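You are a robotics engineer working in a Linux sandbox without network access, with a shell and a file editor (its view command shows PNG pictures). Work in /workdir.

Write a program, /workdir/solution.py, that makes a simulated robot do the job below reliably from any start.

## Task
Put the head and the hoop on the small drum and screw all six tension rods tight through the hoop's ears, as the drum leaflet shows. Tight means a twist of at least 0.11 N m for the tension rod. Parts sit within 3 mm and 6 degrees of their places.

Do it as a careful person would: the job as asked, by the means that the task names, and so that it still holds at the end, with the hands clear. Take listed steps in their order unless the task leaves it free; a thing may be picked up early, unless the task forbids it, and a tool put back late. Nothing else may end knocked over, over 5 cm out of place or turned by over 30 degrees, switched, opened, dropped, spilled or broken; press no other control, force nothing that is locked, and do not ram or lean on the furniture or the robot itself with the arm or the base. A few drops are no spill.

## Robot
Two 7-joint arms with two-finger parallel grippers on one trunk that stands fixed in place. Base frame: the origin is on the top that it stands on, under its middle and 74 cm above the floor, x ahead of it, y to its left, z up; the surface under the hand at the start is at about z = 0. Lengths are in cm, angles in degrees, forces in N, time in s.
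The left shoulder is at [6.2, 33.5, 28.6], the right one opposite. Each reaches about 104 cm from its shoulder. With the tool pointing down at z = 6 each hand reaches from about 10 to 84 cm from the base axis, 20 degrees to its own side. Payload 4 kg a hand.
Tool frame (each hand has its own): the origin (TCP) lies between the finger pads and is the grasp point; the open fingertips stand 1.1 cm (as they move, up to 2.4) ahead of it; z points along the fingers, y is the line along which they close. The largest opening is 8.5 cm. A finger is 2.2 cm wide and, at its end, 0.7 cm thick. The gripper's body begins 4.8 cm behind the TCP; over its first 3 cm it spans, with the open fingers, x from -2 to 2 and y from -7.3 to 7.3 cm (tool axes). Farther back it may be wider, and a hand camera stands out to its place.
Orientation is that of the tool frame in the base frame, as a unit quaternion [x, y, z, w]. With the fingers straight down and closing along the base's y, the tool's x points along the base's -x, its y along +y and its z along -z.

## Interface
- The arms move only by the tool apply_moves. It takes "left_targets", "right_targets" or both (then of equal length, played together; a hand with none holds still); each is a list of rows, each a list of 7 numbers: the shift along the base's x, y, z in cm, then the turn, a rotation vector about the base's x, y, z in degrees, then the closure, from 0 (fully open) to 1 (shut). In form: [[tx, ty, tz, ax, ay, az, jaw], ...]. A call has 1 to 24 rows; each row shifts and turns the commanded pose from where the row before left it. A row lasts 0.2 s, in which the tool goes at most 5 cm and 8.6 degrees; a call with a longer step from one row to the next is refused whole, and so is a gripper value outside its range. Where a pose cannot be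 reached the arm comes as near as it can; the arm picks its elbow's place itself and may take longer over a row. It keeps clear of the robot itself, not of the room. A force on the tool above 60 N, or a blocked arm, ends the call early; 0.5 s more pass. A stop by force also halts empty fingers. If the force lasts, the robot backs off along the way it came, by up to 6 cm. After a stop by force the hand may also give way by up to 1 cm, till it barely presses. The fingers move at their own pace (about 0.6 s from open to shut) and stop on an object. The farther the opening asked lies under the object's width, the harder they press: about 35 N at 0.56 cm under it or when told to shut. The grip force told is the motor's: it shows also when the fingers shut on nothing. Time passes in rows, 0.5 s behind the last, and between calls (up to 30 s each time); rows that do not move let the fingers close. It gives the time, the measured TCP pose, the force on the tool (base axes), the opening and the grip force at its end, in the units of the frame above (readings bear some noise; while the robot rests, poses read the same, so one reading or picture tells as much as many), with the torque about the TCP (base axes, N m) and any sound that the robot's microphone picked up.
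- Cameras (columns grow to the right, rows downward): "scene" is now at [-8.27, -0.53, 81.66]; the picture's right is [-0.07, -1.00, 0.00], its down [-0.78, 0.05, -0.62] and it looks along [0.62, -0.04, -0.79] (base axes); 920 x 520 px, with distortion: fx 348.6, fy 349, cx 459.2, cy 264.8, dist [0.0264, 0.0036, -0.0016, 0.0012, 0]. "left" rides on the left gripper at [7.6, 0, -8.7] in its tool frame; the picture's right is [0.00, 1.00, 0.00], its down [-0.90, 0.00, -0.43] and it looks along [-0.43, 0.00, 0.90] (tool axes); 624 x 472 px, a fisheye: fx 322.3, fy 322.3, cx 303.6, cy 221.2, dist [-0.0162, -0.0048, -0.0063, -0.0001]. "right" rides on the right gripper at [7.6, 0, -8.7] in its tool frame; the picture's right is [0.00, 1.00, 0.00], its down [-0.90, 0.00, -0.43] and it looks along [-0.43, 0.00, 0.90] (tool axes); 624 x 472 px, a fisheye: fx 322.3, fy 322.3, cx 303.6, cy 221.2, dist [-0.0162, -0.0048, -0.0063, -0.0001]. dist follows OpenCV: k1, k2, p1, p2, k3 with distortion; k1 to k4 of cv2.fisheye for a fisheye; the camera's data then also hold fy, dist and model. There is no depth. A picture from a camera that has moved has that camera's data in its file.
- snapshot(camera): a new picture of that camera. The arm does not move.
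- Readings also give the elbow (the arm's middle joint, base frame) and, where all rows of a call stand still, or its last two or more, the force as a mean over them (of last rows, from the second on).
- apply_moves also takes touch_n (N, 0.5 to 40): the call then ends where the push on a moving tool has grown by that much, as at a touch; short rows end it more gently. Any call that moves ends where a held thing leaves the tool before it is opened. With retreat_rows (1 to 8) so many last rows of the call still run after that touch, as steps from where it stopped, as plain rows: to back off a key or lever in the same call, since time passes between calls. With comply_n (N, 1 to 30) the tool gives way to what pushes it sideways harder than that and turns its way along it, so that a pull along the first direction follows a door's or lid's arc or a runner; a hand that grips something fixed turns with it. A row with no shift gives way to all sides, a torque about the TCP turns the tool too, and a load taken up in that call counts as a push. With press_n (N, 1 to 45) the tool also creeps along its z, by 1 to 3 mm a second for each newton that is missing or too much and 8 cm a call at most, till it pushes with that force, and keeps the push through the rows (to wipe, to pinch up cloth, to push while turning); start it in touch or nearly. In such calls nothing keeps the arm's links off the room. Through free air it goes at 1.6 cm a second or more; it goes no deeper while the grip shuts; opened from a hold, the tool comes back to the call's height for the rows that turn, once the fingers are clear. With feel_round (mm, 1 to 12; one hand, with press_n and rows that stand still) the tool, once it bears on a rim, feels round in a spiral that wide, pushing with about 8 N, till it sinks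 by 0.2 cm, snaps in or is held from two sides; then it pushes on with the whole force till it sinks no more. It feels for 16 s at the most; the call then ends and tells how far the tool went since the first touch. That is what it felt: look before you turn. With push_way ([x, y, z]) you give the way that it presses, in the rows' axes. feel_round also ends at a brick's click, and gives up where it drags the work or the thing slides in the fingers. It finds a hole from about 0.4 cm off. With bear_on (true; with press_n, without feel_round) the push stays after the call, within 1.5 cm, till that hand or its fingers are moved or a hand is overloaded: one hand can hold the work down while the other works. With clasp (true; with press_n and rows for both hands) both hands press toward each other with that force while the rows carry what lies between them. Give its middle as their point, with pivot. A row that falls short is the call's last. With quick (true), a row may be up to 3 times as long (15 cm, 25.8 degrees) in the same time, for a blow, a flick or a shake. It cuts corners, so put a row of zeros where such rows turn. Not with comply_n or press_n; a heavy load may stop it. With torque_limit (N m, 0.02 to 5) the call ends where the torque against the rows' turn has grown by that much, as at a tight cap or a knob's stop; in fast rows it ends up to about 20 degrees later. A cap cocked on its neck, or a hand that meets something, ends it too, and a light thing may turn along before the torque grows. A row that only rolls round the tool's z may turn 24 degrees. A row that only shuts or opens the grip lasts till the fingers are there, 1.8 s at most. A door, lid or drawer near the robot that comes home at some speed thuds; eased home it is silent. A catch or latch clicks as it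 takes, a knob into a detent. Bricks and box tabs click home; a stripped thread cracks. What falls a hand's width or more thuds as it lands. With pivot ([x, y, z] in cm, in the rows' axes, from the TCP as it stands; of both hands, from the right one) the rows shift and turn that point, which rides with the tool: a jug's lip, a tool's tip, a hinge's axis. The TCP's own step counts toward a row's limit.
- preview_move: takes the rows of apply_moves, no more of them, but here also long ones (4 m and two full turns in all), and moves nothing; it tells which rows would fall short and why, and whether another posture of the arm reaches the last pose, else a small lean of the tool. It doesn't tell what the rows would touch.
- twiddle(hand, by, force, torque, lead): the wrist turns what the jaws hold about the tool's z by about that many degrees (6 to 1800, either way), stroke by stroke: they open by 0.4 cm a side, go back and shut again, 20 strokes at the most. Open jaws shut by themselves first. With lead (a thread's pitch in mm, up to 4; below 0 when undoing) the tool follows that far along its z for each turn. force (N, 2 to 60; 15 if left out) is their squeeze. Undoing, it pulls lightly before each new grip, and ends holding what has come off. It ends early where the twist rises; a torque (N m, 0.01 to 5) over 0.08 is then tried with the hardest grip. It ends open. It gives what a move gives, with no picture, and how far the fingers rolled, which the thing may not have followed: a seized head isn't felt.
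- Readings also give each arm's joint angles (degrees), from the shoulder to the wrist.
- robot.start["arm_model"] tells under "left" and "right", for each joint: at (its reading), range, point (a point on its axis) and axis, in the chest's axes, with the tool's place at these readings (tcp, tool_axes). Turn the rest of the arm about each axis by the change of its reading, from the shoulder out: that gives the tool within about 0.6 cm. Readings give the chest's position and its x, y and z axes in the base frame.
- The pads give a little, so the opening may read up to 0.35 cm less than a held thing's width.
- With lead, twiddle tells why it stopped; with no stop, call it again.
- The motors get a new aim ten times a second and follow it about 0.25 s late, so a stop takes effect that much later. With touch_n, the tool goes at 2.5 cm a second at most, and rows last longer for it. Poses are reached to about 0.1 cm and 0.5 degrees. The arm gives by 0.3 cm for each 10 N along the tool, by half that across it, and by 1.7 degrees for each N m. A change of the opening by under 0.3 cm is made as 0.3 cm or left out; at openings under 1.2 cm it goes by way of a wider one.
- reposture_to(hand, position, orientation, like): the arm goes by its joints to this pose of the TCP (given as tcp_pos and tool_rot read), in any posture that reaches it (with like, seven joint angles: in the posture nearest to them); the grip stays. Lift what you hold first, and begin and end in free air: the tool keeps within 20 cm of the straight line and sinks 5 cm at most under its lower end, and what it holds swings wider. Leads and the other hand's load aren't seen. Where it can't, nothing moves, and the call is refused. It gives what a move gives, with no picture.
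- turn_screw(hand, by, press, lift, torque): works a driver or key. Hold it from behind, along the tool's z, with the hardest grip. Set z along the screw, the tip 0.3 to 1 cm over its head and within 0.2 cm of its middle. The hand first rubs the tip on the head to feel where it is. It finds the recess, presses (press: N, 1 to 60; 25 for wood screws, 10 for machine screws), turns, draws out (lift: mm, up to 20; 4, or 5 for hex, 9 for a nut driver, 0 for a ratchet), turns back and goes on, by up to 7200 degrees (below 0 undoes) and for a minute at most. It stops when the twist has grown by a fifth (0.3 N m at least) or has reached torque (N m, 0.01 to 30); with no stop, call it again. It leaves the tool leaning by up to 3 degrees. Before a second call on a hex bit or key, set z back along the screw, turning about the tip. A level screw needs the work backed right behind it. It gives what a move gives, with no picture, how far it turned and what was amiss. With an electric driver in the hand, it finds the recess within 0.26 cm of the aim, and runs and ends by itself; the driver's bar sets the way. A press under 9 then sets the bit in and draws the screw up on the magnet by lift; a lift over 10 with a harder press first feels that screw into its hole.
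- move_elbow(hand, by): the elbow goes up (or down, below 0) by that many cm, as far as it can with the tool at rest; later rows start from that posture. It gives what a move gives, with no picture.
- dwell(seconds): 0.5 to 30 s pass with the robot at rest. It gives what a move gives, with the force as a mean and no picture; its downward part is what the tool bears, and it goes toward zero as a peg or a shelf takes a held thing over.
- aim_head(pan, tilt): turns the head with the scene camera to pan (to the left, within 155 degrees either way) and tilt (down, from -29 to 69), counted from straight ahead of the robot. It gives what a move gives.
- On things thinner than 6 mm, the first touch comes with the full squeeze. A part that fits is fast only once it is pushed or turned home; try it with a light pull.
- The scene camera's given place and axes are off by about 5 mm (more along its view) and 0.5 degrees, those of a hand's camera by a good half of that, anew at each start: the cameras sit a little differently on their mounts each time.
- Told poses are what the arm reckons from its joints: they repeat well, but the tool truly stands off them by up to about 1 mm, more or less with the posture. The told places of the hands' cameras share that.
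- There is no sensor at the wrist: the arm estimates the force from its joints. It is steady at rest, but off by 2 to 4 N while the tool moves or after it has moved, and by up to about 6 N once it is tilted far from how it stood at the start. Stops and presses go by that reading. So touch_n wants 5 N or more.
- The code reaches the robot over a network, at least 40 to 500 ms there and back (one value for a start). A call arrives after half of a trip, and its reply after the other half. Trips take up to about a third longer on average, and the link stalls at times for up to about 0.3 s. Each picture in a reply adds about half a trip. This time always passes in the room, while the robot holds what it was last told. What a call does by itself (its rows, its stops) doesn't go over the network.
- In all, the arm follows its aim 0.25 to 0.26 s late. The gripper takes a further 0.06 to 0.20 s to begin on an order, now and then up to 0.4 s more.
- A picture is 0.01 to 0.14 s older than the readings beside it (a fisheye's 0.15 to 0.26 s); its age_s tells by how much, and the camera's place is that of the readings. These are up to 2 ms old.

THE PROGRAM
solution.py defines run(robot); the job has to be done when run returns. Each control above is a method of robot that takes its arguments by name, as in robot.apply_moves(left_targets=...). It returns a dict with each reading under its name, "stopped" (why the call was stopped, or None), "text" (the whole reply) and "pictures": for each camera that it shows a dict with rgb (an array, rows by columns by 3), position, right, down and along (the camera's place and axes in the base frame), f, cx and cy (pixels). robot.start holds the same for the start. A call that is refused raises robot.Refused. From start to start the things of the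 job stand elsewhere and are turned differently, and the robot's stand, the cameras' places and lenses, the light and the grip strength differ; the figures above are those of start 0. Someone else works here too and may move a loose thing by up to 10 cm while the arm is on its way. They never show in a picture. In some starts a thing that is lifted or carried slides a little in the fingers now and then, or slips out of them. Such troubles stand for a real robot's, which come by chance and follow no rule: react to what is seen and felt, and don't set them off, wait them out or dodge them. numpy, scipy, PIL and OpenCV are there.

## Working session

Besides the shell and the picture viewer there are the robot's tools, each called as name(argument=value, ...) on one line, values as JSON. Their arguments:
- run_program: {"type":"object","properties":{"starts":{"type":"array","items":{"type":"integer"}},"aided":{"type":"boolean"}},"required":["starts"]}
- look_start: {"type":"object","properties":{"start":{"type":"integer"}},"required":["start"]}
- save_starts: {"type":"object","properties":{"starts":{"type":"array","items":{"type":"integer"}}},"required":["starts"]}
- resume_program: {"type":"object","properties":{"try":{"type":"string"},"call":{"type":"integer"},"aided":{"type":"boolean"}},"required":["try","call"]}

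Start 0 reads:
time_s: 0.0
left_tcp_pos: [36.1, 10.7, 36.89]
left_tool_rot: [0.0, 1.0, 0.0, 0.0]
left_force: [0.0, 0.0, 0.0]
left_ft_torque: [0.0, 0.0, 0.0]
left_gripper_width: 8.52
left_gripper_force: 0.1
left_joint angles: [18.5, 9.5, -21.7, 85.4, 3.6, 85.8, 139.8]
left_elbow: [12.59, 31.41, 70.1]
right_tcp_pos: [46.29, -28.52, 33.33]
right_tool_rot: [0.0, 1.0, 0.0, 0.001]
right_force: [0.0, 0.0, 0.0]
right_ft_torque: [0.0, 0.0, 0.0]
right_gripper_width: 8.52
right_gripper_force: 0.1
right_joint angles: [-41.6, 33.4, -82.1, 85.1, 33.1, 89.7, 140.9]
right_elbow: [22.22, -48.81, 64.09]
chest position: [-0.03, -0.01, 28.59]
chest axes: [[1.0, 0.0004, 0.0], [-0.0004, 1.0, 0.0], [0.0, 0.0, 1.0]]
head pan, tilt: [-3.9, 51.9]
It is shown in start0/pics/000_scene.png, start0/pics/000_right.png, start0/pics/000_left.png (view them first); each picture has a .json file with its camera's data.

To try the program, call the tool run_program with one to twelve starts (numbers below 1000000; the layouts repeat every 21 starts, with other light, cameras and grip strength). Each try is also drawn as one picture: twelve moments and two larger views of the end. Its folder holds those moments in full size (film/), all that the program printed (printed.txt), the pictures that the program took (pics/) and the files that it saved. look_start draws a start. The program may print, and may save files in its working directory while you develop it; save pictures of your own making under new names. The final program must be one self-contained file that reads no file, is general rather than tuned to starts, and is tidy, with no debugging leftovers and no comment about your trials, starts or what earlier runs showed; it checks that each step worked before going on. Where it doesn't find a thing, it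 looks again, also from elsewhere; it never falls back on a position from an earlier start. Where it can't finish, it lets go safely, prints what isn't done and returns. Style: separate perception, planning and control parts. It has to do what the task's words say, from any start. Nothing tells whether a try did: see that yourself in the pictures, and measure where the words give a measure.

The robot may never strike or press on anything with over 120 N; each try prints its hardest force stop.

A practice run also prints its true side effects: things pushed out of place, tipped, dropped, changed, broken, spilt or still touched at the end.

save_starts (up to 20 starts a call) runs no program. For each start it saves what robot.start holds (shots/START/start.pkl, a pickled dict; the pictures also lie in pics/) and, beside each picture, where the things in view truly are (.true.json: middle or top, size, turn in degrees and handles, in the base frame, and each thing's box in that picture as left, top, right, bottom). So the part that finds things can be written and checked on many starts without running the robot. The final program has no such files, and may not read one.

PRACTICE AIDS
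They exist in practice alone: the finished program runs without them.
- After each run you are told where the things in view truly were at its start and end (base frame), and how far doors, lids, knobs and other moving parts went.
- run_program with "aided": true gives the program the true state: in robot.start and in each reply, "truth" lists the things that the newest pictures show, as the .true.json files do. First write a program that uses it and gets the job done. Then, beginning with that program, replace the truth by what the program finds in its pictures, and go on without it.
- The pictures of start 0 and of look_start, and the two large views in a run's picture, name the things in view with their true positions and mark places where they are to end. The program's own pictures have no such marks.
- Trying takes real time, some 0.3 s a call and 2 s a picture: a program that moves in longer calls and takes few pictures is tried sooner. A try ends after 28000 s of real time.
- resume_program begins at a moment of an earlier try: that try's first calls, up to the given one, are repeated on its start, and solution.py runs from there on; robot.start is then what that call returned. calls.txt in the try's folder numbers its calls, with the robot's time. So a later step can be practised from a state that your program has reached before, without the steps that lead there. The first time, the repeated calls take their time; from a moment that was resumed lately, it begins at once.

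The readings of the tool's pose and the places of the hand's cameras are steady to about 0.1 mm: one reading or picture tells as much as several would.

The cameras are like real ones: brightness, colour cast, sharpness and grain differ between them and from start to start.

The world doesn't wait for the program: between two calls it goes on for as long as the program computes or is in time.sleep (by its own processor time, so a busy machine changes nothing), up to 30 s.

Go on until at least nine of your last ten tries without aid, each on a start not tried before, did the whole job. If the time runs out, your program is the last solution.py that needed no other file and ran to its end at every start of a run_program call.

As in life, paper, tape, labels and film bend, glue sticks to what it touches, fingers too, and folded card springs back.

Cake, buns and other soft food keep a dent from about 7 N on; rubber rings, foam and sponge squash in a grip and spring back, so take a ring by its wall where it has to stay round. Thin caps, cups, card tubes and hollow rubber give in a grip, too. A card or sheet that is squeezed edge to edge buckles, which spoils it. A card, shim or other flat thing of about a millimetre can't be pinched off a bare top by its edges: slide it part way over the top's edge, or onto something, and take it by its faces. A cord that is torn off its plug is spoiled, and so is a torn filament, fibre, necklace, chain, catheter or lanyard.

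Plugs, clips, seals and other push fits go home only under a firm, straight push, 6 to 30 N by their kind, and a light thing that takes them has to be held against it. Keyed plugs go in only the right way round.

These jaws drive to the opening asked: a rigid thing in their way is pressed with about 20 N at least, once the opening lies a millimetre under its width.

```bash
cd /workdir; ls -laR . | head -50; cat start0/pics/*.json; nproc; free -g; python3 -c "import cv2, scipy, numpy; print(cv2.__version__, scipy.__version__, numpy.__version__)"
```

```text
.:
total 16
drwxr-xr-x  4 agent agent 4096 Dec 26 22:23 .
drwxr-xr-x 22 root  root  4096 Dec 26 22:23 ..
drwxr-xr-x  2 agent agent 4096 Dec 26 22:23 pics
drwxr-xr-x  3 agent agent 4096 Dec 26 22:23 start0

./pics:
total 8
drwxr-xr-x 2 agent agent 4096 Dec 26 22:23 .
drwxr-xr-x 4 agent agent 4096 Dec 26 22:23 ..

./start0:
total 12
drwxr-xr-x 3 agent agent 4096 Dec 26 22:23 .
drwxr-xr-x 4 agent agent 4096 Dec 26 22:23 ..
drwxr-xr-x 2 agent agent 4096 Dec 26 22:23 pics

./start0/pics:
total 1544
drwxr-xr-x 2 agent agent   4096 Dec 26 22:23 .
drwxr-xr-x 3 agent agent   4096 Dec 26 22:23 ..
-rw-r--r-- 1 agent agent    270 Jan  1  1970 000_left.json
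-rw-r--r-- 1 agent agent 414415 Jan  1  1970 000_left.png
-rw-r--r-- 1 agent agent    272 Jan  1  1970 000_right.json
-rw-r--r-- 1 agent agent 477843 Jan  1  1970 000_right.png
-rw-r--r-- 1 agent agent    273 Jan  1  1970 000_scene.json
-rw-r--r-- 1 agent agent 662235 Jan  1  1970 000_scene.png
{"position": [28.5, 10.71, 45.57], "right": [-0.0009, 1.0, 0.0016], "down": [0.9027, 0.0002, 0.4304], "along": [0.4304, 0.0018, -0.9027], "f": 322.3, "cx": 303.6, "cy": 221.2, "fy": 322.3, "dist": [-0.0162, -0.0048, -0.0063, -0.0001], "model": "fisheye", "age_s": 0.223}{"position": [38.57, -28.63, 42.04], "right": [-0.0007, 1.0, 0.0013], "down": [0.9025, 0.0001, 0.4307], "along": [0.4307, 0.0014, -0.9025], "f": 322.3, "cx": 303.6, "cy": 221.2, "fy": 322.3, "dist": [-0.0162, -0.0048, -0.0063, -0.0001], "model": "fisheye", "age_s": 0.228}{"position": [-8.27, -0.53, 81.66], "right": [-0.0675, -0.9977, 0.0], "down": [-0.7848, 0.0531, -0.6174], "along": [0.616, -0.0417, -0.7866], "f": 348.6, "cx": 459.2, "cy": 264.8, "fy": 349.0, "dist": [0.0264, 0.0036, -0.0016, 0.0012, 0], "model": "radial", "age_s": 0.021}2
               total        used        free      shared  buff/cache   available
Mem:               3           0           3           0           0           3
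Swap:              0           0           0
4.12.0 1.16.1 2.3.5
```

View /workdir/start0/pics/000_scene.png

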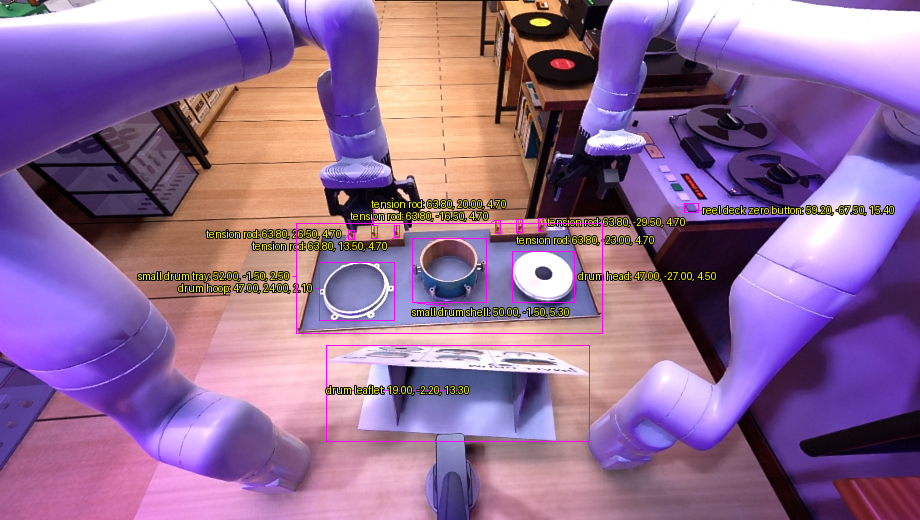

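View /workdir/start0/pics/000_right.png

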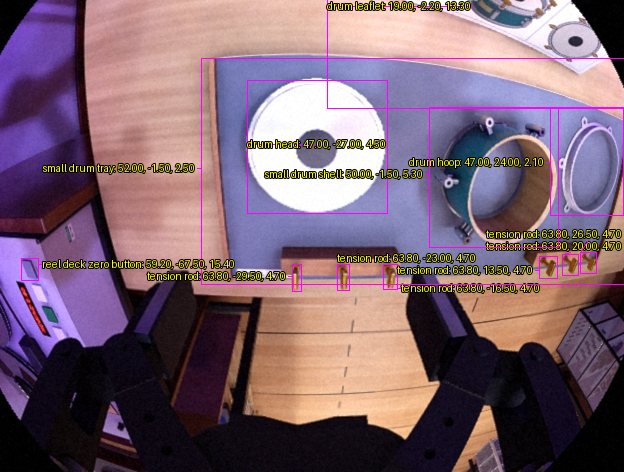

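View /workdir/start0/pics/000_left.png

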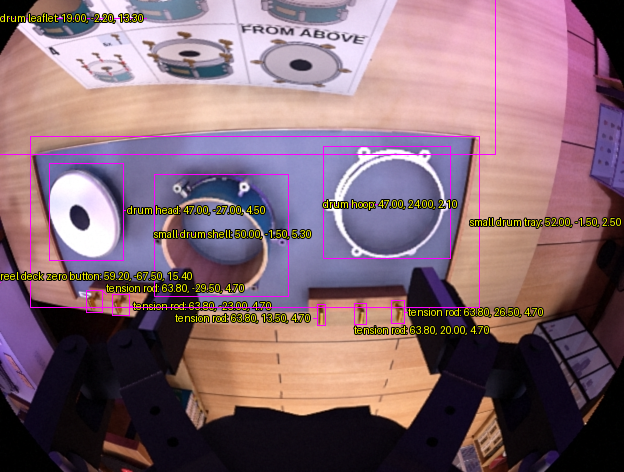

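save_starts(starts=[0,1,2,3,4,5,6,7,8,9,10,11,12,13,14,15,16,17,18,19])

```text
shots/0: start.pkl, pics/000_scene.true.json, pics/000_right.true.json, pics/000_left.true.json
shots/1: start.pkl, pics/000_scene.true.json, pics/000_right.true.json, pics/000_left.true.json
shots/2: start.pkl, pics/000_scene.true.json, pics/000_right.true.json, pics/000_left.true.json
shots/3: start.pkl, pics/000_scene.true.json, pics/000_right.true.json, pics/000_left.true.json
shots/4: start.pkl, pics/000_scene.true.json, pics/000_right.true.json, pics/000_left.true.json
shots/5: start.pkl, pics/000_scene.true.json, pics/000_right.true.json, pics/000_left.true.json
shots/6: start.pkl, pics/000_scene.true.json, pics/000_right.true.json, pics/000_left.true.json
shots/7: start.pkl, pics/000_scene.true.json, pics/000_right.true.json, pics/000_left.true.json
shots/8: start.pkl, pics/000_scene.true.json, pics/000_right.true.json, pics/000_left.true.json
shots/9: start.pkl, pics/000_scene.true.json, pics/000_right.true.json, pics/000_left.true.json
shots/10: start.pkl, pics/000_scene.true.json, pics/000_right.true.json, pics/000_left.true.json
shots/11: start.pkl, pics/000_scene.true.json, pics/000_right.true.json, pics/000_left.true.json
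shots/12: start.pkl, pics/000_scene.true.json, pics/000_right.true.json, pics/000_left.true.json
shots/13: start.pkl, pics/000_scene.true.json, pics/000_right.true.json, pics/000_left.true.json
shots/14: start.pkl, pics/000_scene.true.json, pics/000_right.true.json, pics/000_left.true.json
shots/15: start.pkl, pics/000_scene.true.json, pics/000_right.true.json, pics/000_left.true.json
start 16: the simulator could not run this start; take another
shots/17: start.pkl, pics/000_scene.true.json, pics/000_right.true.json, pics/000_left.true.json
shots/18: start.pkl, pics/000_scene.true.json, pics/000_right.true.json, pics/000_left.true.json
shots/19: start.pkl, pics/000_scene.true.json, pics/000_right.true.json, pics/000_left.true.json
```

```bash
cd /workdir; ls -la shots/0 shots/0/pics; cat shots/0/pics/000_scene.true.json; echo; python3 -c "
import pickle
d=pickle.load(open('shots/0/start.pkl','rb'))
for k,v in d.items():
    if k=='pictures':
        for c,p in v.items():
            print(c,{a:(b.shape if hasattr(b,'shape') and b.size>10 else b) for a,b in p.items()})
    else: print(k,repr(v))
"
```

```text
shots/0:
total 3148
drwxr-xr-x  3 agent agent    4096 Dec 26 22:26 .
drwxr-xr-x 21 agent agent    4096 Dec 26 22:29 ..
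drwxr-xr-x  2 agent agent    4096 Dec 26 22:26 pics
-rw-r--r--  1 agent agent 3207401 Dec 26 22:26 start.pkl

shots/0/pics:
total 1592
drwxr-xr-x 2 agent agent   4096 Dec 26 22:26 .
drwxr-xr-x 3 agent agent   4096 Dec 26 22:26 ..
-rw-r--r-- 1 agent agent    270 Jan  1  1970 000_left.json
-rw-r--r-- 1 agent agent 418416 Jan  1  1970 000_left.png
-rw-r--r-- 1 agent agent   1981 Jan  1  1970 000_left.true.json
-rw-r--r-- 1 agent agent    272 Jan  1  1970 000_right.json
-rw-r--r-- 1 agent agent 491022 Jan  1  1970 000_right.png
-rw-r--r-- 1 agent agent   2009 Jan  1  1970 000_right.true.json
-rw-r--r-- 1 agent agent    273 Jan  1  1970 000_scene.json
-rw-r--r-- 1 agent agent 681520 Jan  1  1970 000_scene.png
-rw-r--r-- 1 agent agent   2012 Jan  1  1970 000_scene.true.json
{"time_s": 0.0, "things": [{"name": "drum head", "centre": [47.0, -27.0, 4.5], "size": [16.5, 16.5, 1.4], "yaw": 90.0, "tilt": 0, "foot_top_z": [3.8, 5.2], "box": [512, 251, 574, 302]}, {"name": "drum hoop", "centre": [47.0, 24.0, 2.1], "size": [20.4, 17.7, 2.1], "yaw": 90.0, "tilt": 0, "foot_top_z": [1.0, 3.1], "box": [319, 262, 394, 320]}, {"name": "tension rod", "centre": [63.8, -16.5, 4.7], "size": [2.8, 1.2, 6.5], "yaw": -180.0, "tilt": 0, "foot_top_z": [1.4, 7.9], "box": [495, 220, 500, 233]}, {"name": "tension rod", "centre": [63.8, -23.0, 4.7], "size": [2.8, 1.2, 6.5], "yaw": -180.0, "tilt": 0, "foot_top_z": [1.4, 7.9], "box": [516, 219, 522, 232]}, {"name": "tension rod", "centre": [63.8, -29.5, 4.7], "size": [2.8, 1.2, 6.5], "yaw": -180.0, "tilt": 0, "foot_top_z": [1.4, 7.9], "box": [538, 218, 543, 231]}, {"name": "tension rod", "centre": [63.8, 13.5, 4.7], "size": [2.8, 1.2, 6.5], "yaw": -180.0, "tilt": 0, "foot_top_z": [1.4, 7.9], "box": [394, 225, 399, 237]}, {"name": "tension rod", "centre": [63.8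, 20.0, 4.7], "size": [2.8, 1.2, 6.5], "yaw": -180.0, "tilt": 0, "foot_top_z": [1.4, 7.9], "box": [371, 225, 377, 238]}, {"name": "tension rod", "centre": [63.8, 26.5, 4.7], "size": [2.8, 1.2, 6.5], "yaw": -180.0, "tilt": 0, "foot_top_z": [1.4, 7.9], "box": [348, 230, 354, 239]}, {"name": "drum leaflet", "centre": [19.0, -2.2, 13.3], "size": [42.0, 19.3, 26.5], "yaw": 84.0, "tilt": 0, "foot_top_z": [0.0, 26.5], "box": [326, 345, 589, 441]}, {"name": "small drum shell", "centre": [50.0, -1.5, 5.3], "size": [20.1, 17.4, 8.5], "yaw": 90.0, "tilt": 0, "foot_top_z": [1.0, 9.5], "box": [412, 238, 486, 302]}, {"name": "small drum tray", "centre": [52.0, -1.5, 2.5], "size": [78.0, 33.0, 5.0], "yaw": 90.0, "tilt": 0, "foot_top_z": [0.0, 5.0], "box": [296, 223, 602, 333]}, {"name": "reel deck zero button", "centre": [59.2, -67.5, 15.4], "handles": [[59.2, -67.5, 15.6]], "moves": "slides", "axis": [0.0, 0.0, -1.0], "now": -0.0, "shut_open": [0.0, 0.2], "box": [684, 203, 698, 212]}]}
stopped None
text 'time_s: 0.0\nleft_tcp_pos: [36.1, 10.7, 36.89]\nleft_tool_rot: [0.0, 1.0, 0.0, 0.0]\nleft_force: [0.0, 0.0, 0.0]\nleft_ft_torque: [0.0, 0.0, 0.0]\nleft_gripper_width: 8.52\nleft_gripper_force: 0.1\nleft_joint angles: [18.5, 9.5, -21.7, 85.4, 3.6, 85.8, 139.8]\nleft_elbow: [12.59, 31.41, 70.1]\nright_tcp_pos: [46.29, -28.52, 33.33]\nright_tool_rot: [0.0, 1.0, 0.0, 0.001]\nright_force: [0.0, 0.0, 0.0]\nright_ft_torque: [0.0, 0.0, 0.0]\nright_gripper_width: 8.52\nright_gripper_force: 0.1\nright_joint angles: [-41.6, 33.4, -82.1, 85.1, 33.1, 89.7, 140.9]\nright_elbow: [22.22, -48.81, 64.09]\nchest position: [-0.03, -0.01, 28.59]\nchest axes: [[1.0, 0.0004, 0.0], [-0.0004, 1.0, 0.0], [0.0, 0.0, 1.0]]\nhead pan, tilt: [-3.9, 51.9]'
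time_s 0.0
left_tcp_pos [36.1, 10.7, 36.89]
left_tool_rot [0.0, 1.0, 0.0, 0.0]
left_force [0.0, 0.0, 0.0]
left_ft_torque [0.0, 0.0, 0.0]
left_gripper_width 8.52
left_gripper_force 0.1
left_joint angles [18.5, 9.5, -21.7, 85.4, 3.6, 85.8, 139.8]
left_elbow [12.59, 31.41, 70.1]
right_tcp_pos [46.29, -28.52, 33.33]
right_tool_rot [0.0, 1.0, 0.0, 0.001]
right_force [0.0, 0.0, 0.0]
right_ft_torque [0.0, 0.0, 0.0]
right_gripper_width 8.52
right_gripper_force 0.1
right_joint angles [-41.6, 33.4, -82.1, 85.1, 33.1, 89.7, 140.9]
right_elbow [22.22, -48.81, 64.09]
chest position [-0.03, -0.01, 28.59]
chest axes [[1.0, 0.0004, 0.0], [-0.0004, 1.0, 0.0], [0.0, 0.0, 1.0]]
head pan, tilt [-3.9, 51.9]
scene {'position': array([-8.27, -0.53, 81.66]), 'right': array([-0.0675, -0.9977,  0.    ]), 'down': array([-0.7848,  0.0531, -0.6174]), 'along': array([ 0.616 , -0.0417, -0.7866]), 'f': 348.6, 'cx': 459.2, 'cy': 264.8, 'fy': 349.0, 'dist': array([ 0.0264,  0.0036, -0.0016,  0.0012,  0.    ]), 'model': 'radial', 'age_s': 0.021, 'rgb': (520, 920, 3)}
right {'position': array([ 38.57, -28.63,  42.04]), 'right': array([-7.0e-04,  1.0e+00,  1.3e-03]), 'down': array([9.025e-01, 1.000e-04, 4.307e-01]), 'along': array([ 0.4307,  0.0014, -0.9025]), 'f': 322.3, 'cx': 303.6, 'cy': 221.2, 'fy': 322.3, 'dist': array([-0.0162, -0.0048, -0.0063, -0.0001]), 'model': 'fisheye', 'age_s': 0.228, 'rgb': (472, 624, 3)}
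left {'position': array([28.5 , 10.71, 45.57]), 'right': array([-9.0e-04,  1.0e+00,  1.6e-03]), 'down': array([9.027e-01, 2.000e-04, 4.304e-01]), 'along': array([ 0.4304,  0.0018, -0.9027]), 'f': 322.3, 'cx': 303.6, 'cy': 221.2, 'fy': 322.3, 'dist': array([-0.0162, -0.0048, -0.0063, -0.0001]), 'model': 'fisheye', 'age_s': 0.223, 'rgb': (472, 624, 3)}
arm_model {'left': {'at': [18.55, 9.53, -21.68, 85.37, 3.57, 85.78, 139.77], 'range': [[-175.0, 175.0], [-126.0, 126.0], [-175.0, 175.0], [2.0, 145.0], [-175.0, 175.0], [-117.0, 117.0], [-175.0, 175.0]], 'point': [[6.0, 33.0, -12.83], [6.17, 33.51, 0.0], [9.68, 33.01, 20.75], [12.57, 31.41, 41.54], [28.03, 17.5, 40.04], [36.09, 10.67, 39.26], [36.09, 10.67, 22.51]], 'axis': [[0.0, 0.0, -1.0], [0.3181, 0.9481, 0.0], [0.157, -0.0527, 0.9862], [0.641, 0.7651, -0.0612], [0.7615, -0.6439, -0.0737], [0.6458, 0.7635, 0.0009], [0.0005, 0.0008, -1.0]], 'slides': [False, False, False, False, False, False, False], 'tcp': [36.09, 10.68, 8.31], 'tool_axes': [[-1.0, -0.0001, -0.0005], [-0.0001, 1.0, 0.0008], [0.0005, 0.0008, -1.0]]}, 'right': {'at': [-41.59, 33.4, -82.09, 85.1, 33.06, 89.71, 140.88], 'range': [[-175.0, 175.0], [-126.0, 126.0], [-175.0, 175.0], [2.0, 145.0], [-175.0, 175.0], [-117.0, 117.0], [-175.0, 175.0]], 'point': [[6.0, -33.0, -12.83], [5.64, -33.4, 0.0], [13.88, -41.57, 17.57], [22.2, -48.84, 35.48], [38.04, -35.27, 35.74], [46.25, -28.58, 35.69], [46.25, -28.56, 18.95]], 'axis': [[0.0, 0.0, 1.0], [0.6639, 0.7479, 0.0], [-0.4116, 0.3654, -0.8349], [-0.527, 0.6519, 0.5452], [-0.7759, -0.6308, 0.0042], [-0.6308, 0.7759, -0.0004], [-0.0009, -0.0002, 1.0]], 'slides': [False, False, False, False, False, False, False], 'tcp': [46.27, -28.56, 4.74], 'tool_axes': [[-1.0, 0.0001, -0.0009], [0.0001, 1.0, 0.0002], [0.0009, 0.0002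, -1.0]]}}
```

```bash
cd /workdir; python3 -c "
import pickle,json,glob,os
for s in range(20):
    if not os.path.exists(f'shots/{s}'): continue
    d=pickle.load(open(f'shots/{s}/start.pkl','rb'))
    print('---',s,d['left_tcp_pos'],d['left_tool_rot'],d['right_tcp_pos'],d['right_tool_rot'],d['head pan, tilt'],d['chest position'],d['scene']['position'])
    seen={}
    for c in ['scene','left','right']:
        t=json.load(open(f'shots/{s}/pics/000_{c}.true.json'))
        for th in t['things']:
            seen[(th['name'],tuple(th['centre']))]=th
    for k,th in seen.items():
        print('  ',th['name'],th['centre'],th.get('size'),th.get('yaw'),th.get('tilt'),th.get('foot_top_z'))
"
```

```text
Traceback (most recent call last):
  File "<string>", line 6, in <module>
    print('---',s,d['left_tcp_pos'],d['left_tool_rot'],d['right_tcp_pos'],d['right_tool_rot'],d['head pan, tilt'],d['chest position'],d['scene']['position'])
                                                                                                                                      ~^^^^^^^^^
KeyError: 'scene'
```

```bash
cd /workdir; mkdir -p dev; python3 -c "
import cv2,os,numpy as np
ims=[cv2.imread(f'shots/{s}/pics/000_scene.png') for s in range(20) if os.path.exists(f'shots/{s}')]
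for k in range(0,len(ims),6):
    g=ims[k:k+6]
    while len(g)<6: g.append(np.zeros_like(g[0]))
    cv2.imwrite(f'dev/sc{k//6}.png',np.vstack([np.hstack(g[i:i+2]) for i in (0,2,4)]))
"
```

```text
(no output)
```

```bash
cd /workdir; python3 -c "
import pickle,json,glob,os
for s in range(20):
    if not os.path.exists(f'shots/{s}'): continue
    d=pickle.load(open(f'shots/{s}/start.pkl','rb'))
    print('---',s,d['left_tcp_pos'],d['left_tool_rot'],d['right_tcp_pos'],d['right_tool_rot'],d['head pan, tilt'],d['chest position'],d['pictures']['scene']['position'])
    seen={}
    for c in ['scene','left','right']:
        t=json.load(open(f'shots/{s}/pics/000_{c}.true.json'))
        for th in t['things']:
            seen[(th['name'],tuple(th['centre']))]=th
    rods=[]
    for k,th in seen.items():
        if th['name']=='tension rod': rods.append((th['centre'][:2],th['yaw'])); continue
        print('  ',th['name'],th['centre'],th.get('size'),th.get('yaw'),th.get('foot_top_z'))
    print('   rods',rods)
"
```

```text
--- 0 [36.1, 10.7, 36.89] [0.0, 1.0, 0.0, 0.0] [46.29, -28.52, 33.33] [0.0, 1.0, 0.0, 0.001] [-3.9, 51.9] [-0.03, -0.01, 28.59] [-8.27 -0.53 81.66]
   drum head [47.0, -27.0, 4.5] [16.5, 16.5, 1.4] 90.0 [3.8, 5.2]
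   drum hoop [47.0, 24.0, 2.1] [20.4, 17.7, 2.1] 90.0 [1.0, 3.1]
   drum leaflet [19.0, -2.2, 13.3] [42.0, 19.3, 26.5] 84.0 [0.0, 26.5]
   small drum shell [50.0, -1.5, 5.3] [20.1, 17.4, 8.5] 90.0 [1.0, 9.5]
   small drum tray [52.0, -1.5, 2.5] [78.0, 33.0, 5.0] 90.0 [0.0, 5.0]
   reel deck zero button [59.2, -67.5, 15.4] None None None
   rods [([63.8, -16.5], -180.0), ([63.8, -23.0], -180.0), ([63.8, -29.5], -180.0), ([63.8, 13.5], -180.0), ([63.8, 20.0], -180.0), ([63.8, 26.5], -180.0)]
--- 1 [54.17, 3.92, 29.68] [0.0, 1.0, 0.001, 0.001] [33.17, -31.7, 37.25] [-0.002, 1.0, 0.001, 0.0] [3.9, 49.9] [0.0, 0.0, 28.58] [-8.08  0.54 81.93]
   drum head [47.0, -37.0, 4.5] [16.5, 16.5, 1.4] 90.0 [3.8, 5.2]
   drum hoop [47.0, 14.0, 2.1] [20.4, 17.7, 2.1] 90.0 [1.0, 3.1]
   small drum shell [50.0, -11.5, 5.3] [20.1, 17.4, 8.5] 90.0 [1.0, 9.5]
   small drum tray [52.0, -11.5, 2.5] [78.0, 33.0, 5.0] 90.0 [0.0, 5.0]
   drum leaflet [20.4, -3.1, 13.3] [42.0, 19.3, 26.5] 84.0 [0.0, 26.5]
   rods [([63.8, -26.5], -180.0), ([63.8, -33.0], -180.0), ([63.8, -39.5], -180.0), ([63.8, 3.5], -180.0), ([63.8, 10.0], -180.0), ([63.8, 16.5], -180.0)]
--- 2 [42.8, 16.85, 35.69] [-0.001, 1.0, 0.0, -0.001] [43.64, -14.47, 33.63] [0.0, 1.0, 0.0, 0.0] [8.5, 52.4] [0.0, -0.01, 28.57] [-8.4   1.14 81.59]
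   drum head [47.0, -17.0, 4.5] [16.5, 16.5, 1.4] 90.0 [3.8, 5.2]
   drum hoop [47.0, 34.0, 2.1] [20.4, 17.7, 2.1] 90.0 [1.0, 3.1]
   small drum shell [50.0, 8.5, 5.3] [20.1, 17.4, 8.5] 90.0 [1.0, 9.5]
   small drum tray [52.0, 8.5, 2.5] [78.0, 33.0, 5.0] 90.0 [0.0, 5.0]
   drum leaflet [20.3, 1.8, 13.3] [42.0, 19.3, 26.5] 87.0 [0.0, 26.5]
   rods [([63.8, -6.5], -180.0), ([63.8, -13.0], -180.0), ([63.8, -19.5], -180.0), ([63.8, 23.5], -180.0), ([63.8, 30.0], -180.0), ([63.8, 36.5], -180.0)]
--- 3 [43.39, 15.26, 31.0] [0.0, 1.0, 0.0, 0.0] [34.96, -13.87, 38.56] [0.0, 1.0, 0.001, 0.001] [6.5, 52.7] [0.01, 0.01, 28.57] [-8.39  0.87 81.55]
   drum head [47.0, -17.0, 4.5] [16.5, 16.5, 1.4] 90.0 [3.8, 5.2]
   drum hoop [47.0, 34.0, 2.1] [20.4, 17.7, 2.1] 90.0 [1.0, 3.1]
   small drum shell [50.0, 8.5, 5.3] [20.1, 17.4, 8.5] 90.0 [1.0, 9.5]
   small drum tray [52.0, 8.5, 2.5] [78.0, 33.0, 5.0] 90.0 [0.0, 5.0]
   drum leaflet [19.3, -0.2, 13.3] [42.0, 19.3, 26.5] 82.0 [0.0, 26.5]
   rods [([63.8, -6.5], -180.0), ([63.8, -13.0], -180.0), ([63.8, -19.5], -180.0), ([63.8, 23.5], -180.0), ([63.8, 30.0], -180.0), ([63.8, 36.5], -180.0)]
--- 4 [36.86, 7.56, 36.17] [-0.001, 1.0, 0.0, 0.0] [36.59, -27.96, 35.95] [0.0, 1.0, 0.0, 0.001] [-11.4, 55.7] [-0.0, -0.0, 28.58] [-8.81 -1.45 81.17]
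   drum head [42.0, -32.0, 4.5] [16.5, 16.5, 1.4] 90.0 [3.8, 5.2]
   drum hoop [42.0, 19.0, 2.1] [20.4, 17.7, 2.1] 90.0 [1.0, 3.1]
   drum leaflet [18.4, -3.0, 13.3] [42.0, 19.3, 26.5] 92.0 [0.0, 26.5]
   small drum shell [45.0, -6.5, 5.3] [20.1, 17.4, 8.5] 90.0 [1.0, 9.5]
   small drum tray [47.0, -6.5, 2.5] [78.0, 33.0, 5.0] 90.0 [0.0, 5.0]
   rods [([58.8, -21.5], -180.0), ([58.8, -28.0], -180.0), ([58.8, -34.5], -180.0), ([58.8, 8.5], -180.0), ([58.8, 15.0], -180.0), ([58.8, 21.5], -180.0)]
--- 5 [35.9, 11.3, 39.18] [0.0, 1.0, 0.0, 0.0] [47.66, -26.12, 32.26] [0.0, 1.0, 0.0, 0.002] [27.5, 56.2] [-0.02, -0.0, 28.58] [-9.54  3.37 81.1 ]
   drum head [47.0, -17.0, 4.5] [16.5, 16.5, 1.4] 90.0 [3.8, 5.2]
   drum hoop [47.0, 34.0, 2.1] [20.4, 17.7, 2.1] 90.0 [1.0, 3.1]
   drum leaflet [19.9, 0.9, 13.3] [42.0, 19.3, 26.5] 100.0 [0.0, 26.5]
   small drum shell [50.0, 8.5, 5.3] [20.1, 17.4, 8.5] 90.0 [1.0, 9.5]
   reel deck zero button [59.2, -57.5, 15.4] None None None
   reel deck stop button [63.4, -57.5, 15.4] None None None
   reel deck play button [67.6, -57.5, 15.4] None None None
   small drum tray [52.0, 8.5, 2.5] [78.0, 33.0, 5.0] 90.0 [0.0, 5.0]
   reel deck wind button [71.8, -57.5, 15.4] None None None
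   rods [([63.8, -6.5], -180.0), ([63.8, -13.0], -180.0), ([63.8, -19.5], -180.0), ([63.8, 23.5], -180.0), ([63.8, 30.0], -180.0), ([63.8, 36.5], -180.0)]
--- 6 [53.72, 7.98, 30.73] [0.0, 1.0, 0.0, 0.0] [43.82, -49.27, 33.16] [0.0, 1.0, 0.0, 0.0] [-8.6, 52.2] [-0.01, -0.0, 28.58] [-8.37 -1.16 81.62]
   drum head [47.0, -37.0, 4.5] [16.5, 16.5, 1.4] 90.0 [3.8, 5.2]
   drum hoop [47.0, 14.0, 2.1] [20.4, 17.7, 2.1] 90.0 [1.0, 3.1]
   small drum shell [50.0, -11.5, 5.3] [20.1, 17.4, 8.5] 90.0 [1.0, 9.5]
   small drum tray [52.0, -11.5, 2.5] [78.0, 33.0, 5.0] 90.0 [0.0, 5.0]
   reel deck zero button [59.2, -77.5, 15.4] None None None
   reel deck stop button [63.4, -77.5, 15.4] None None None
   reel deck play button [67.6, -77.5, 15.4] None None None
   drum leaflet [19.4, -3.2, 13.3] [42.0, 19.3, 26.5] 98.0 [0.0, 26.5]
   rods [([63.8, -26.5], -180.0), ([63.8, -33.0], -180.0), ([63.8, -39.5], -180.0), ([63.8, 3.5], -180.0), ([63.8, 10.0], -180.0), ([63.8, 16.5], -180.0)]
--- 7 [54.25, 3.44, 31.42] [0.0, 1.0, 0.0, 0.0] [45.44, -44.04, 36.55] [0.001, 1.0, -0.001, 0.0] [3.4, 47.1] [-0.02, 0.01, 28.57] [-7.82  0.49 82.34]
   drum head [42.0, -32.0, 4.5] [16.5, 16.5, 1.4] 90.0 [3.8, 5.2]
   drum hoop [42.0, 19.0, 2.1] [20.4, 17.7, 2.1] 90.0 [1.0, 3.1]
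   small drum shell [45.0, -6.5, 5.3] [20.1, 17.4, 8.5] 90.0 [1.0, 9.5]
   small drum tray [47.0, -6.5, 2.5] [78.0, 33.0, 5.0] 90.0 [0.0, 5.0]
   reel deck zero button [54.2, -72.5, 15.4] None None None
   reel deck stop button [58.4, -72.5, 15.4] None None None
   reel deck play button [62.6, -72.5, 15.4] None None None
   reel deck wind button [66.8, -72.5, 15.4] None None None
   reel deck rewind button [71.0, -72.5, 15.4] None None None
   drum leaflet [16.4, -1.6, 13.3] [42.0, 19.3, 26.5] 92.0 [0.0, 26.5]
   rods [([58.8, -21.5], -180.0), ([58.8, -28.0], -180.0), ([58.8, -34.5], -180.0), ([58.8, 8.5], -180.0), ([58.8, 15.0], -180.0), ([58.8, 21.5], -180.0)]
--- 8 [45.51, 6.5, 38.99] [-0.001, 1.0, 0.0, 0.0] [47.02, -27.21, 33.43] [-0.001, 1.0, 0.001, 0.0] [18.1, 61.1] [0.02, 0.01, 28.58] [-9.62  2.08 80.51]
   drum head [47.0, -27.0, 4.5] [16.5, 16.5, 1.4] 90.0 [3.8, 5.2]
   drum hoop [47.0, 24.0, 2.1] [20.4, 17.7, 2.1] 90.0 [1.0, 3.1]
   small drum shell [50.0, -1.5, 5.3] [20.1, 17.4, 8.5] 90.0 [1.0, 9.5]
   small drum tray [52.0, -1.5, 2.5] [78.0, 33.0, 5.0] 90.0 [0.0, 5.0]
   drum leaflet [21.3, -6.7, 13.3] [42.0, 19.3, 26.5] 85.0 [0.0, 26.5]
   rods [([63.8, -16.5], -180.0), ([63.8, -23.0], -180.0), ([63.8, -29.5], -180.0), ([63.8, 13.5], -180.0), ([63.8, 20.0], -180.0), ([63.8, 26.5], -180.0)]
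--- 9 [45.67, 5.53, 36.18] [0.0, 1.0, -0.001, 0.0] [37.26, -26.92, 33.64] [-0.001, 1.0, 0.0, 0.0] [17.1, 44.7] [0.0, 0.01, 28.58] [-7.97  2.47 82.67]
   drum head [47.0, -27.0, 4.5] [16.5, 16.5, 1.4] 90.0 [3.8, 5.2]
   drum hoop [47.0, 24.0, 2.1] [20.4, 17.7, 2.1] 90.0 [1.0, 3.1]
   small drum shell [50.0, -1.5, 5.3] [20.1, 17.4, 8.5] 90.0 [1.0, 9.5]
   small drum tray [52.0, -1.5, 2.5] [78.0, 33.0, 5.0] 90.0 [0.0, 5.0]
   drum leaflet [20.7, -2.3, 13.3] [42.0, 19.3, 26.5] 94.0 [0.0, 26.5]
   rods [([63.8, -16.5], -180.0), ([63.8, -23.0], -180.0), ([63.8, -29.5], -180.0), ([63.8, 13.5], -180.0), ([63.8, 20.0], -180.0), ([63.8, 26.5], -180.0)]
--- 10 [45.59, 6.25, 36.56] [-0.001, 1.0, -0.001, 0.001] [50.04, -45.66, 29.87] [-0.001, 1.0, 0.0, 0.0] [1.7, 54.2] [0.01, -0.0, 28.59] [-8.51  0.22 81.35]
   drum head [42.0, -32.0, 4.5] [16.5, 16.5, 1.4] 90.0 [3.8, 5.2]
   drum hoop [42.0, 19.0, 2.1] [20.4, 17.7, 2.1] 90.0 [1.0, 3.1]
   reel deck zero button [54.2, -72.5, 15.4] None None None
   reel deck stop button [58.4, -72.5, 15.4] None None None
   reel deck play button [62.6, -72.5, 15.4] None None None
   small drum shell [45.0, -6.5, 5.3] [20.1, 17.4, 8.5] 90.0 [1.0, 9.5]
   reel deck wind button [66.8, -72.5, 15.4] None None None
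   reel deck rewind button [71.0, -72.5, 15.4] None None None
   small drum tray [47.0, -6.5, 2.5] [78.0, 33.0, 5.0] 90.0 [0.0, 5.0]
   drum leaflet [16.8, -1.1, 13.3] [42.0, 19.3, 26.5] 91.0 [0.0, 26.5]
   rods [([58.8, -21.5], -180.0), ([58.8, -28.0], -180.0), ([58.8, -34.5], -180.0), ([58.8, 8.5], -180.0), ([58.8, 15.0], -180.0), ([58.8, 21.5], -180.0)]
--- 11 [43.74, 14.17, 31.57] [-0.001, 1.0, 0.001, -0.001] [45.18, -30.2, 29.45] [0.0, 1.0, 0.0, 0.0] [18.1, 56.3] [0.01, 0.0, 28.58] [-9.09  2.25 81.08]
   drum head [47.0, -27.0, 4.5] [16.5, 16.5, 1.4] 90.0 [3.8, 5.2]
   drum hoop [47.0, 24.0, 2.1] [20.4, 17.7, 2.1] 90.0 [1.0, 3.1]
   small drum shell [50.0, -1.5, 5.3] [20.1, 17.4, 8.5] 90.0 [1.0, 9.5]
   small drum tray [52.0, -1.5, 2.5] [78.0, 33.0, 5.0] 90.0 [0.0, 5.0]
   drum leaflet [21.1, -5.2, 13.3] [42.0, 19.3, 26.5] 92.0 [0.0, 26.5]
   reel deck zero button [59.2, -67.5, 15.4] None None None
   reel deck stop button [63.4, -67.5, 15.4] None None None
   rods [([63.8, -16.5], -180.0), ([63.8, -23.0], -180.0), ([63.8, -29.5], -180.0), ([63.8, 13.5], -180.0), ([63.8, 20.0], -180.0), ([63.8, 26.5], -180.0)]
--- 12 [43.99, 13.45, 28.39] [-0.001, 1.0, 0.0, 0.0] [45.32, -30.07, 35.76] [-0.001, 1.0, 0.0, 0.001] [3.6, 53.0] [0.0, 0.0, 28.57] [-8.38  0.48 81.52]
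   drum head [47.0, -27.0, 4.5] [16.5, 16.5, 1.4] 90.0 [3.8, 5.2]
   drum hoop [47.0, 24.0, 2.1] [20.4, 17.7, 2.1] 90.0 [1.0, 3.1]
   small drum shell [50.0, -1.5, 5.3] [20.1, 17.4, 8.5] 90.0 [1.0, 9.5]
   small drum tray [52.0, -1.5, 2.5] [78.0, 33.0, 5.0] 90.0 [0.0, 5.0]
   drum leaflet [24.0, -8.6, 13.3] [42.0, 19.3, 26.5] 89.0 [0.0, 26.5]
   reel deck zero button [59.2, -67.5, 15.4] None None None
   rods [([63.8, -16.5], -180.0), ([63.8, -23.0], -180.0), ([63.8, -29.5], -180.0), ([63.8, 13.5], -180.0), ([63.8, 20.0], -180.0), ([63.8, 26.5], -180.0)]
--- 13 [45.37, 7.62, 37.71] [-0.001, 1.0, -0.001, 0.0] [44.91, -30.59, 31.81] [0.001, 1.0, 0.001, 0.001] [11.5, 61.6] [0.01, -0.0, 28.57] [-9.49  1.32 80.44]
   drum head [47.0, -27.0, 4.5] [16.5, 16.5, 1.4] 90.0 [3.8, 5.2]
   drum hoop [47.0, 24.0, 2.1] [20.4, 17.7, 2.1] 90.0 [1.0, 3.1]
   small drum shell [50.0, -1.5, 5.3] [20.1, 17.4, 8.5] 90.0 [1.0, 9.5]
   small drum tray [52.0, -1.5, 2.5] [78.0, 33.0, 5.0] 90.0 [0.0, 5.0]
   drum leaflet [20.7, -3.2, 13.3] [42.0, 19.3, 26.5] 85.0 [0.0, 26.5]
   reel deck zero button [59.2, -67.5, 15.4] None None None
   reel deck stop button [63.4, -67.5, 15.4] None None None
   rods [([63.8, -16.5], -180.0), ([63.8, -23.0], -180.0), ([63.8, -29.5], -180.0), ([63.8, 13.5], -180.0), ([63.8, 20.0], -180.0), ([63.8, 26.5], -180.0)]
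--- 14 [54.25, 3.15, 30.26] [0.0, 1.0, 0.0, -0.001] [47.61, -43.85, 29.62] [-0.001, 1.0, 0.0, 0.0] [-5.2, 61.7] [0.01, 0.01, 28.6] [-9.39 -0.61 80.43]
   drum head [47.0, -37.0, 4.5] [16.5, 16.5, 1.4] 90.0 [3.8, 5.2]
   drum hoop [47.0, 14.0, 2.1] [20.4, 17.7, 2.1] 90.0 [1.0, 3.1]
   small drum shell [50.0, -11.5, 5.3] [20.1, 17.4, 8.5] 90.0 [1.0, 9.5]
   small drum tray [52.0, -11.5, 2.5] [78.0, 33.0, 5.0] 90.0 [0.0, 5.0]
   reel deck zero button [59.2, -77.5, 15.4] None None None
   drum leaflet [20.5, -0.2, 13.3] [42.0, 19.3, 26.5] 82.0 [0.0, 26.5]
   reel deck stop button [63.4, -77.5, 15.4] None None None
   reel deck play button [67.6, -77.5, 15.4] None None None
   reel deck wind button [71.8, -77.5, 15.4] None None None
   rods [([63.8, -26.5], -180.0), ([63.8, -33.0], -180.0), ([63.8, -39.5], -180.0), ([63.8, 3.5], -180.0), ([63.8, 10.0], -180.0), ([63.8, 16.5], -180.0)]
--- 15 [35.92, 11.19, 35.59] [-0.001, 1.0, 0.0, 0.0] [42.35, -34.08, 31.32] [0.001, 1.0, -0.001, 0.001] [-6.0, 50.9] [0.02, 0.01, 28.59] [-8.2  -0.82 81.79]
   drum head [47.0, -27.0, 4.5] [16.5, 16.5, 1.4] 90.0 [3.8, 5.2]
   drum hoop [47.0, 24.0, 2.1] [20.4, 17.7, 2.1] 90.0 [1.0, 3.1]
   drum leaflet [21.7, 4.7, 13.3] [42.0, 19.3, 26.5] 85.0 [0.0, 26.5]
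   small drum shell [50.0, -1.5, 5.3] [20.1, 17.4, 8.5] 90.0 [1.0, 9.5]
   reel deck zero button [59.2, -67.5, 15.4] None None None
   small drum tray [52.0, -1.5, 2.5] [78.0, 33.0, 5.0] 90.0 [0.0, 5.0]
   reel deck stop button [63.4, -67.5, 15.4] None None None
   reel deck play button [67.6, -67.5, 15.4] None None None
   rods [([63.8, -16.5], -180.0), ([63.8, -23.0], -180.0), ([63.8, -29.5], -180.0), ([63.8, 13.5], -180.0), ([63.8, 20.0], -180.0), ([63.8, 26.5], -180.0)]
--- 17 [45.81, 2.92, 36.89] [0.001, 1.0, 0.001, 0.0] [36.27, -28.31, 33.06] [0.0, 1.0, 0.0, 0.001] [-15.3, 48.4] [0.01, 0.02, 28.56] [-8.2  -2.13 82.15]
   drum head [47.0, -32.0, 4.5] [16.5, 16.5, 1.4] 90.0 [3.8, 5.2]
   drum hoop [47.0, 19.0, 2.1] [20.4, 17.7, 2.1] 90.0 [1.0, 3.1]
   small drum shell [50.0, -6.5, 5.3] [20.1, 17.4, 8.5] 90.0 [1.0, 9.5]
   small drum tray [52.0, -6.5, 2.5] [78.0, 33.0, 5.0] 90.0 [0.0, 5.0]
   drum leaflet [18.3, -3.7, 13.3] [42.0, 19.3, 26.5] 95.0 [0.0, 26.5]
   rods [([63.8, -21.5], -180.0), ([63.8, -28.0], -180.0), ([63.8, -34.5], -180.0), ([63.8, 8.5], -180.0), ([63.8, 15.0], -180.0), ([63.8, 21.5], -180.0)]
--- 18 [44.03, 13.21, 30.51] [0.0, 1.0, 0.0, 0.0] [37.82, -26.2, 33.74] [0.0, 1.0, 0.0, 0.001] [-17.7, 51.1] [-0.0, -0.0, 28.59] [-8.56 -2.37 81.77]
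   drum head [47.0, -27.0, 4.5] [16.5, 16.5, 1.4] 90.0 [3.8, 5.2]
   drum hoop [47.0, 24.0, 2.1] [20.4, 17.7, 2.1] 90.0 [1.0, 3.1]
   small drum shell [50.0, -1.5, 5.3] [20.1, 17.4, 8.5] 90.0 [1.0, 9.5]
   drum leaflet [20.3, 2.1, 13.3] [42.0, 19.3, 26.5] 91.0 [0.0, 26.5]
   small drum tray [52.0, -1.5, 2.5] [78.0, 33.0, 5.0] 90.0 [0.0, 5.0]
   rods [([63.8, -16.5], -180.0), ([63.8, -23.0], -180.0), ([63.8, -29.5], -180.0), ([63.8, 13.5], -180.0), ([63.8, 20.0], -180.0), ([63.8, 26.5], -180.0)]
--- 19 [35.03, 13.74, 38.31] [-0.001, 1.0, -0.001, 0.0] [41.46, -19.9, 38.3] [0.0, 1.0, 0.001, 0.001] [24.7, 50.9] [0.02, 0.01, 28.58] [-8.87  3.27 81.8 ]
   drum head [47.0, -17.0, 4.5] [16.5, 16.5, 1.4] 90.0 [3.8, 5.2]
   drum hoop [47.0, 34.0, 2.1] [20.4, 17.7, 2.1] 90.0 [1.0, 3.1]
   drum leaflet [19.0, 2.5, 13.3] [42.0, 19.3, 26.5] 100.0 [0.0, 26.5]
   small drum shell [50.0, 8.5, 5.3] [20.1, 17.4, 8.5] 90.0 [1.0, 9.5]
   small drum tray [52.0, 8.5, 2.5] [78.0, 33.0, 5.0] 90.0 [0.0, 5.0]
   rods [([63.8, -6.5], -180.0), ([63.8, -13.0], -180.0), ([63.8, -19.5], -180.0), ([63.8, 23.5], -180.0), ([63.8, 30.0], -180.0), ([63.8, 36.5], -180.0)]
```

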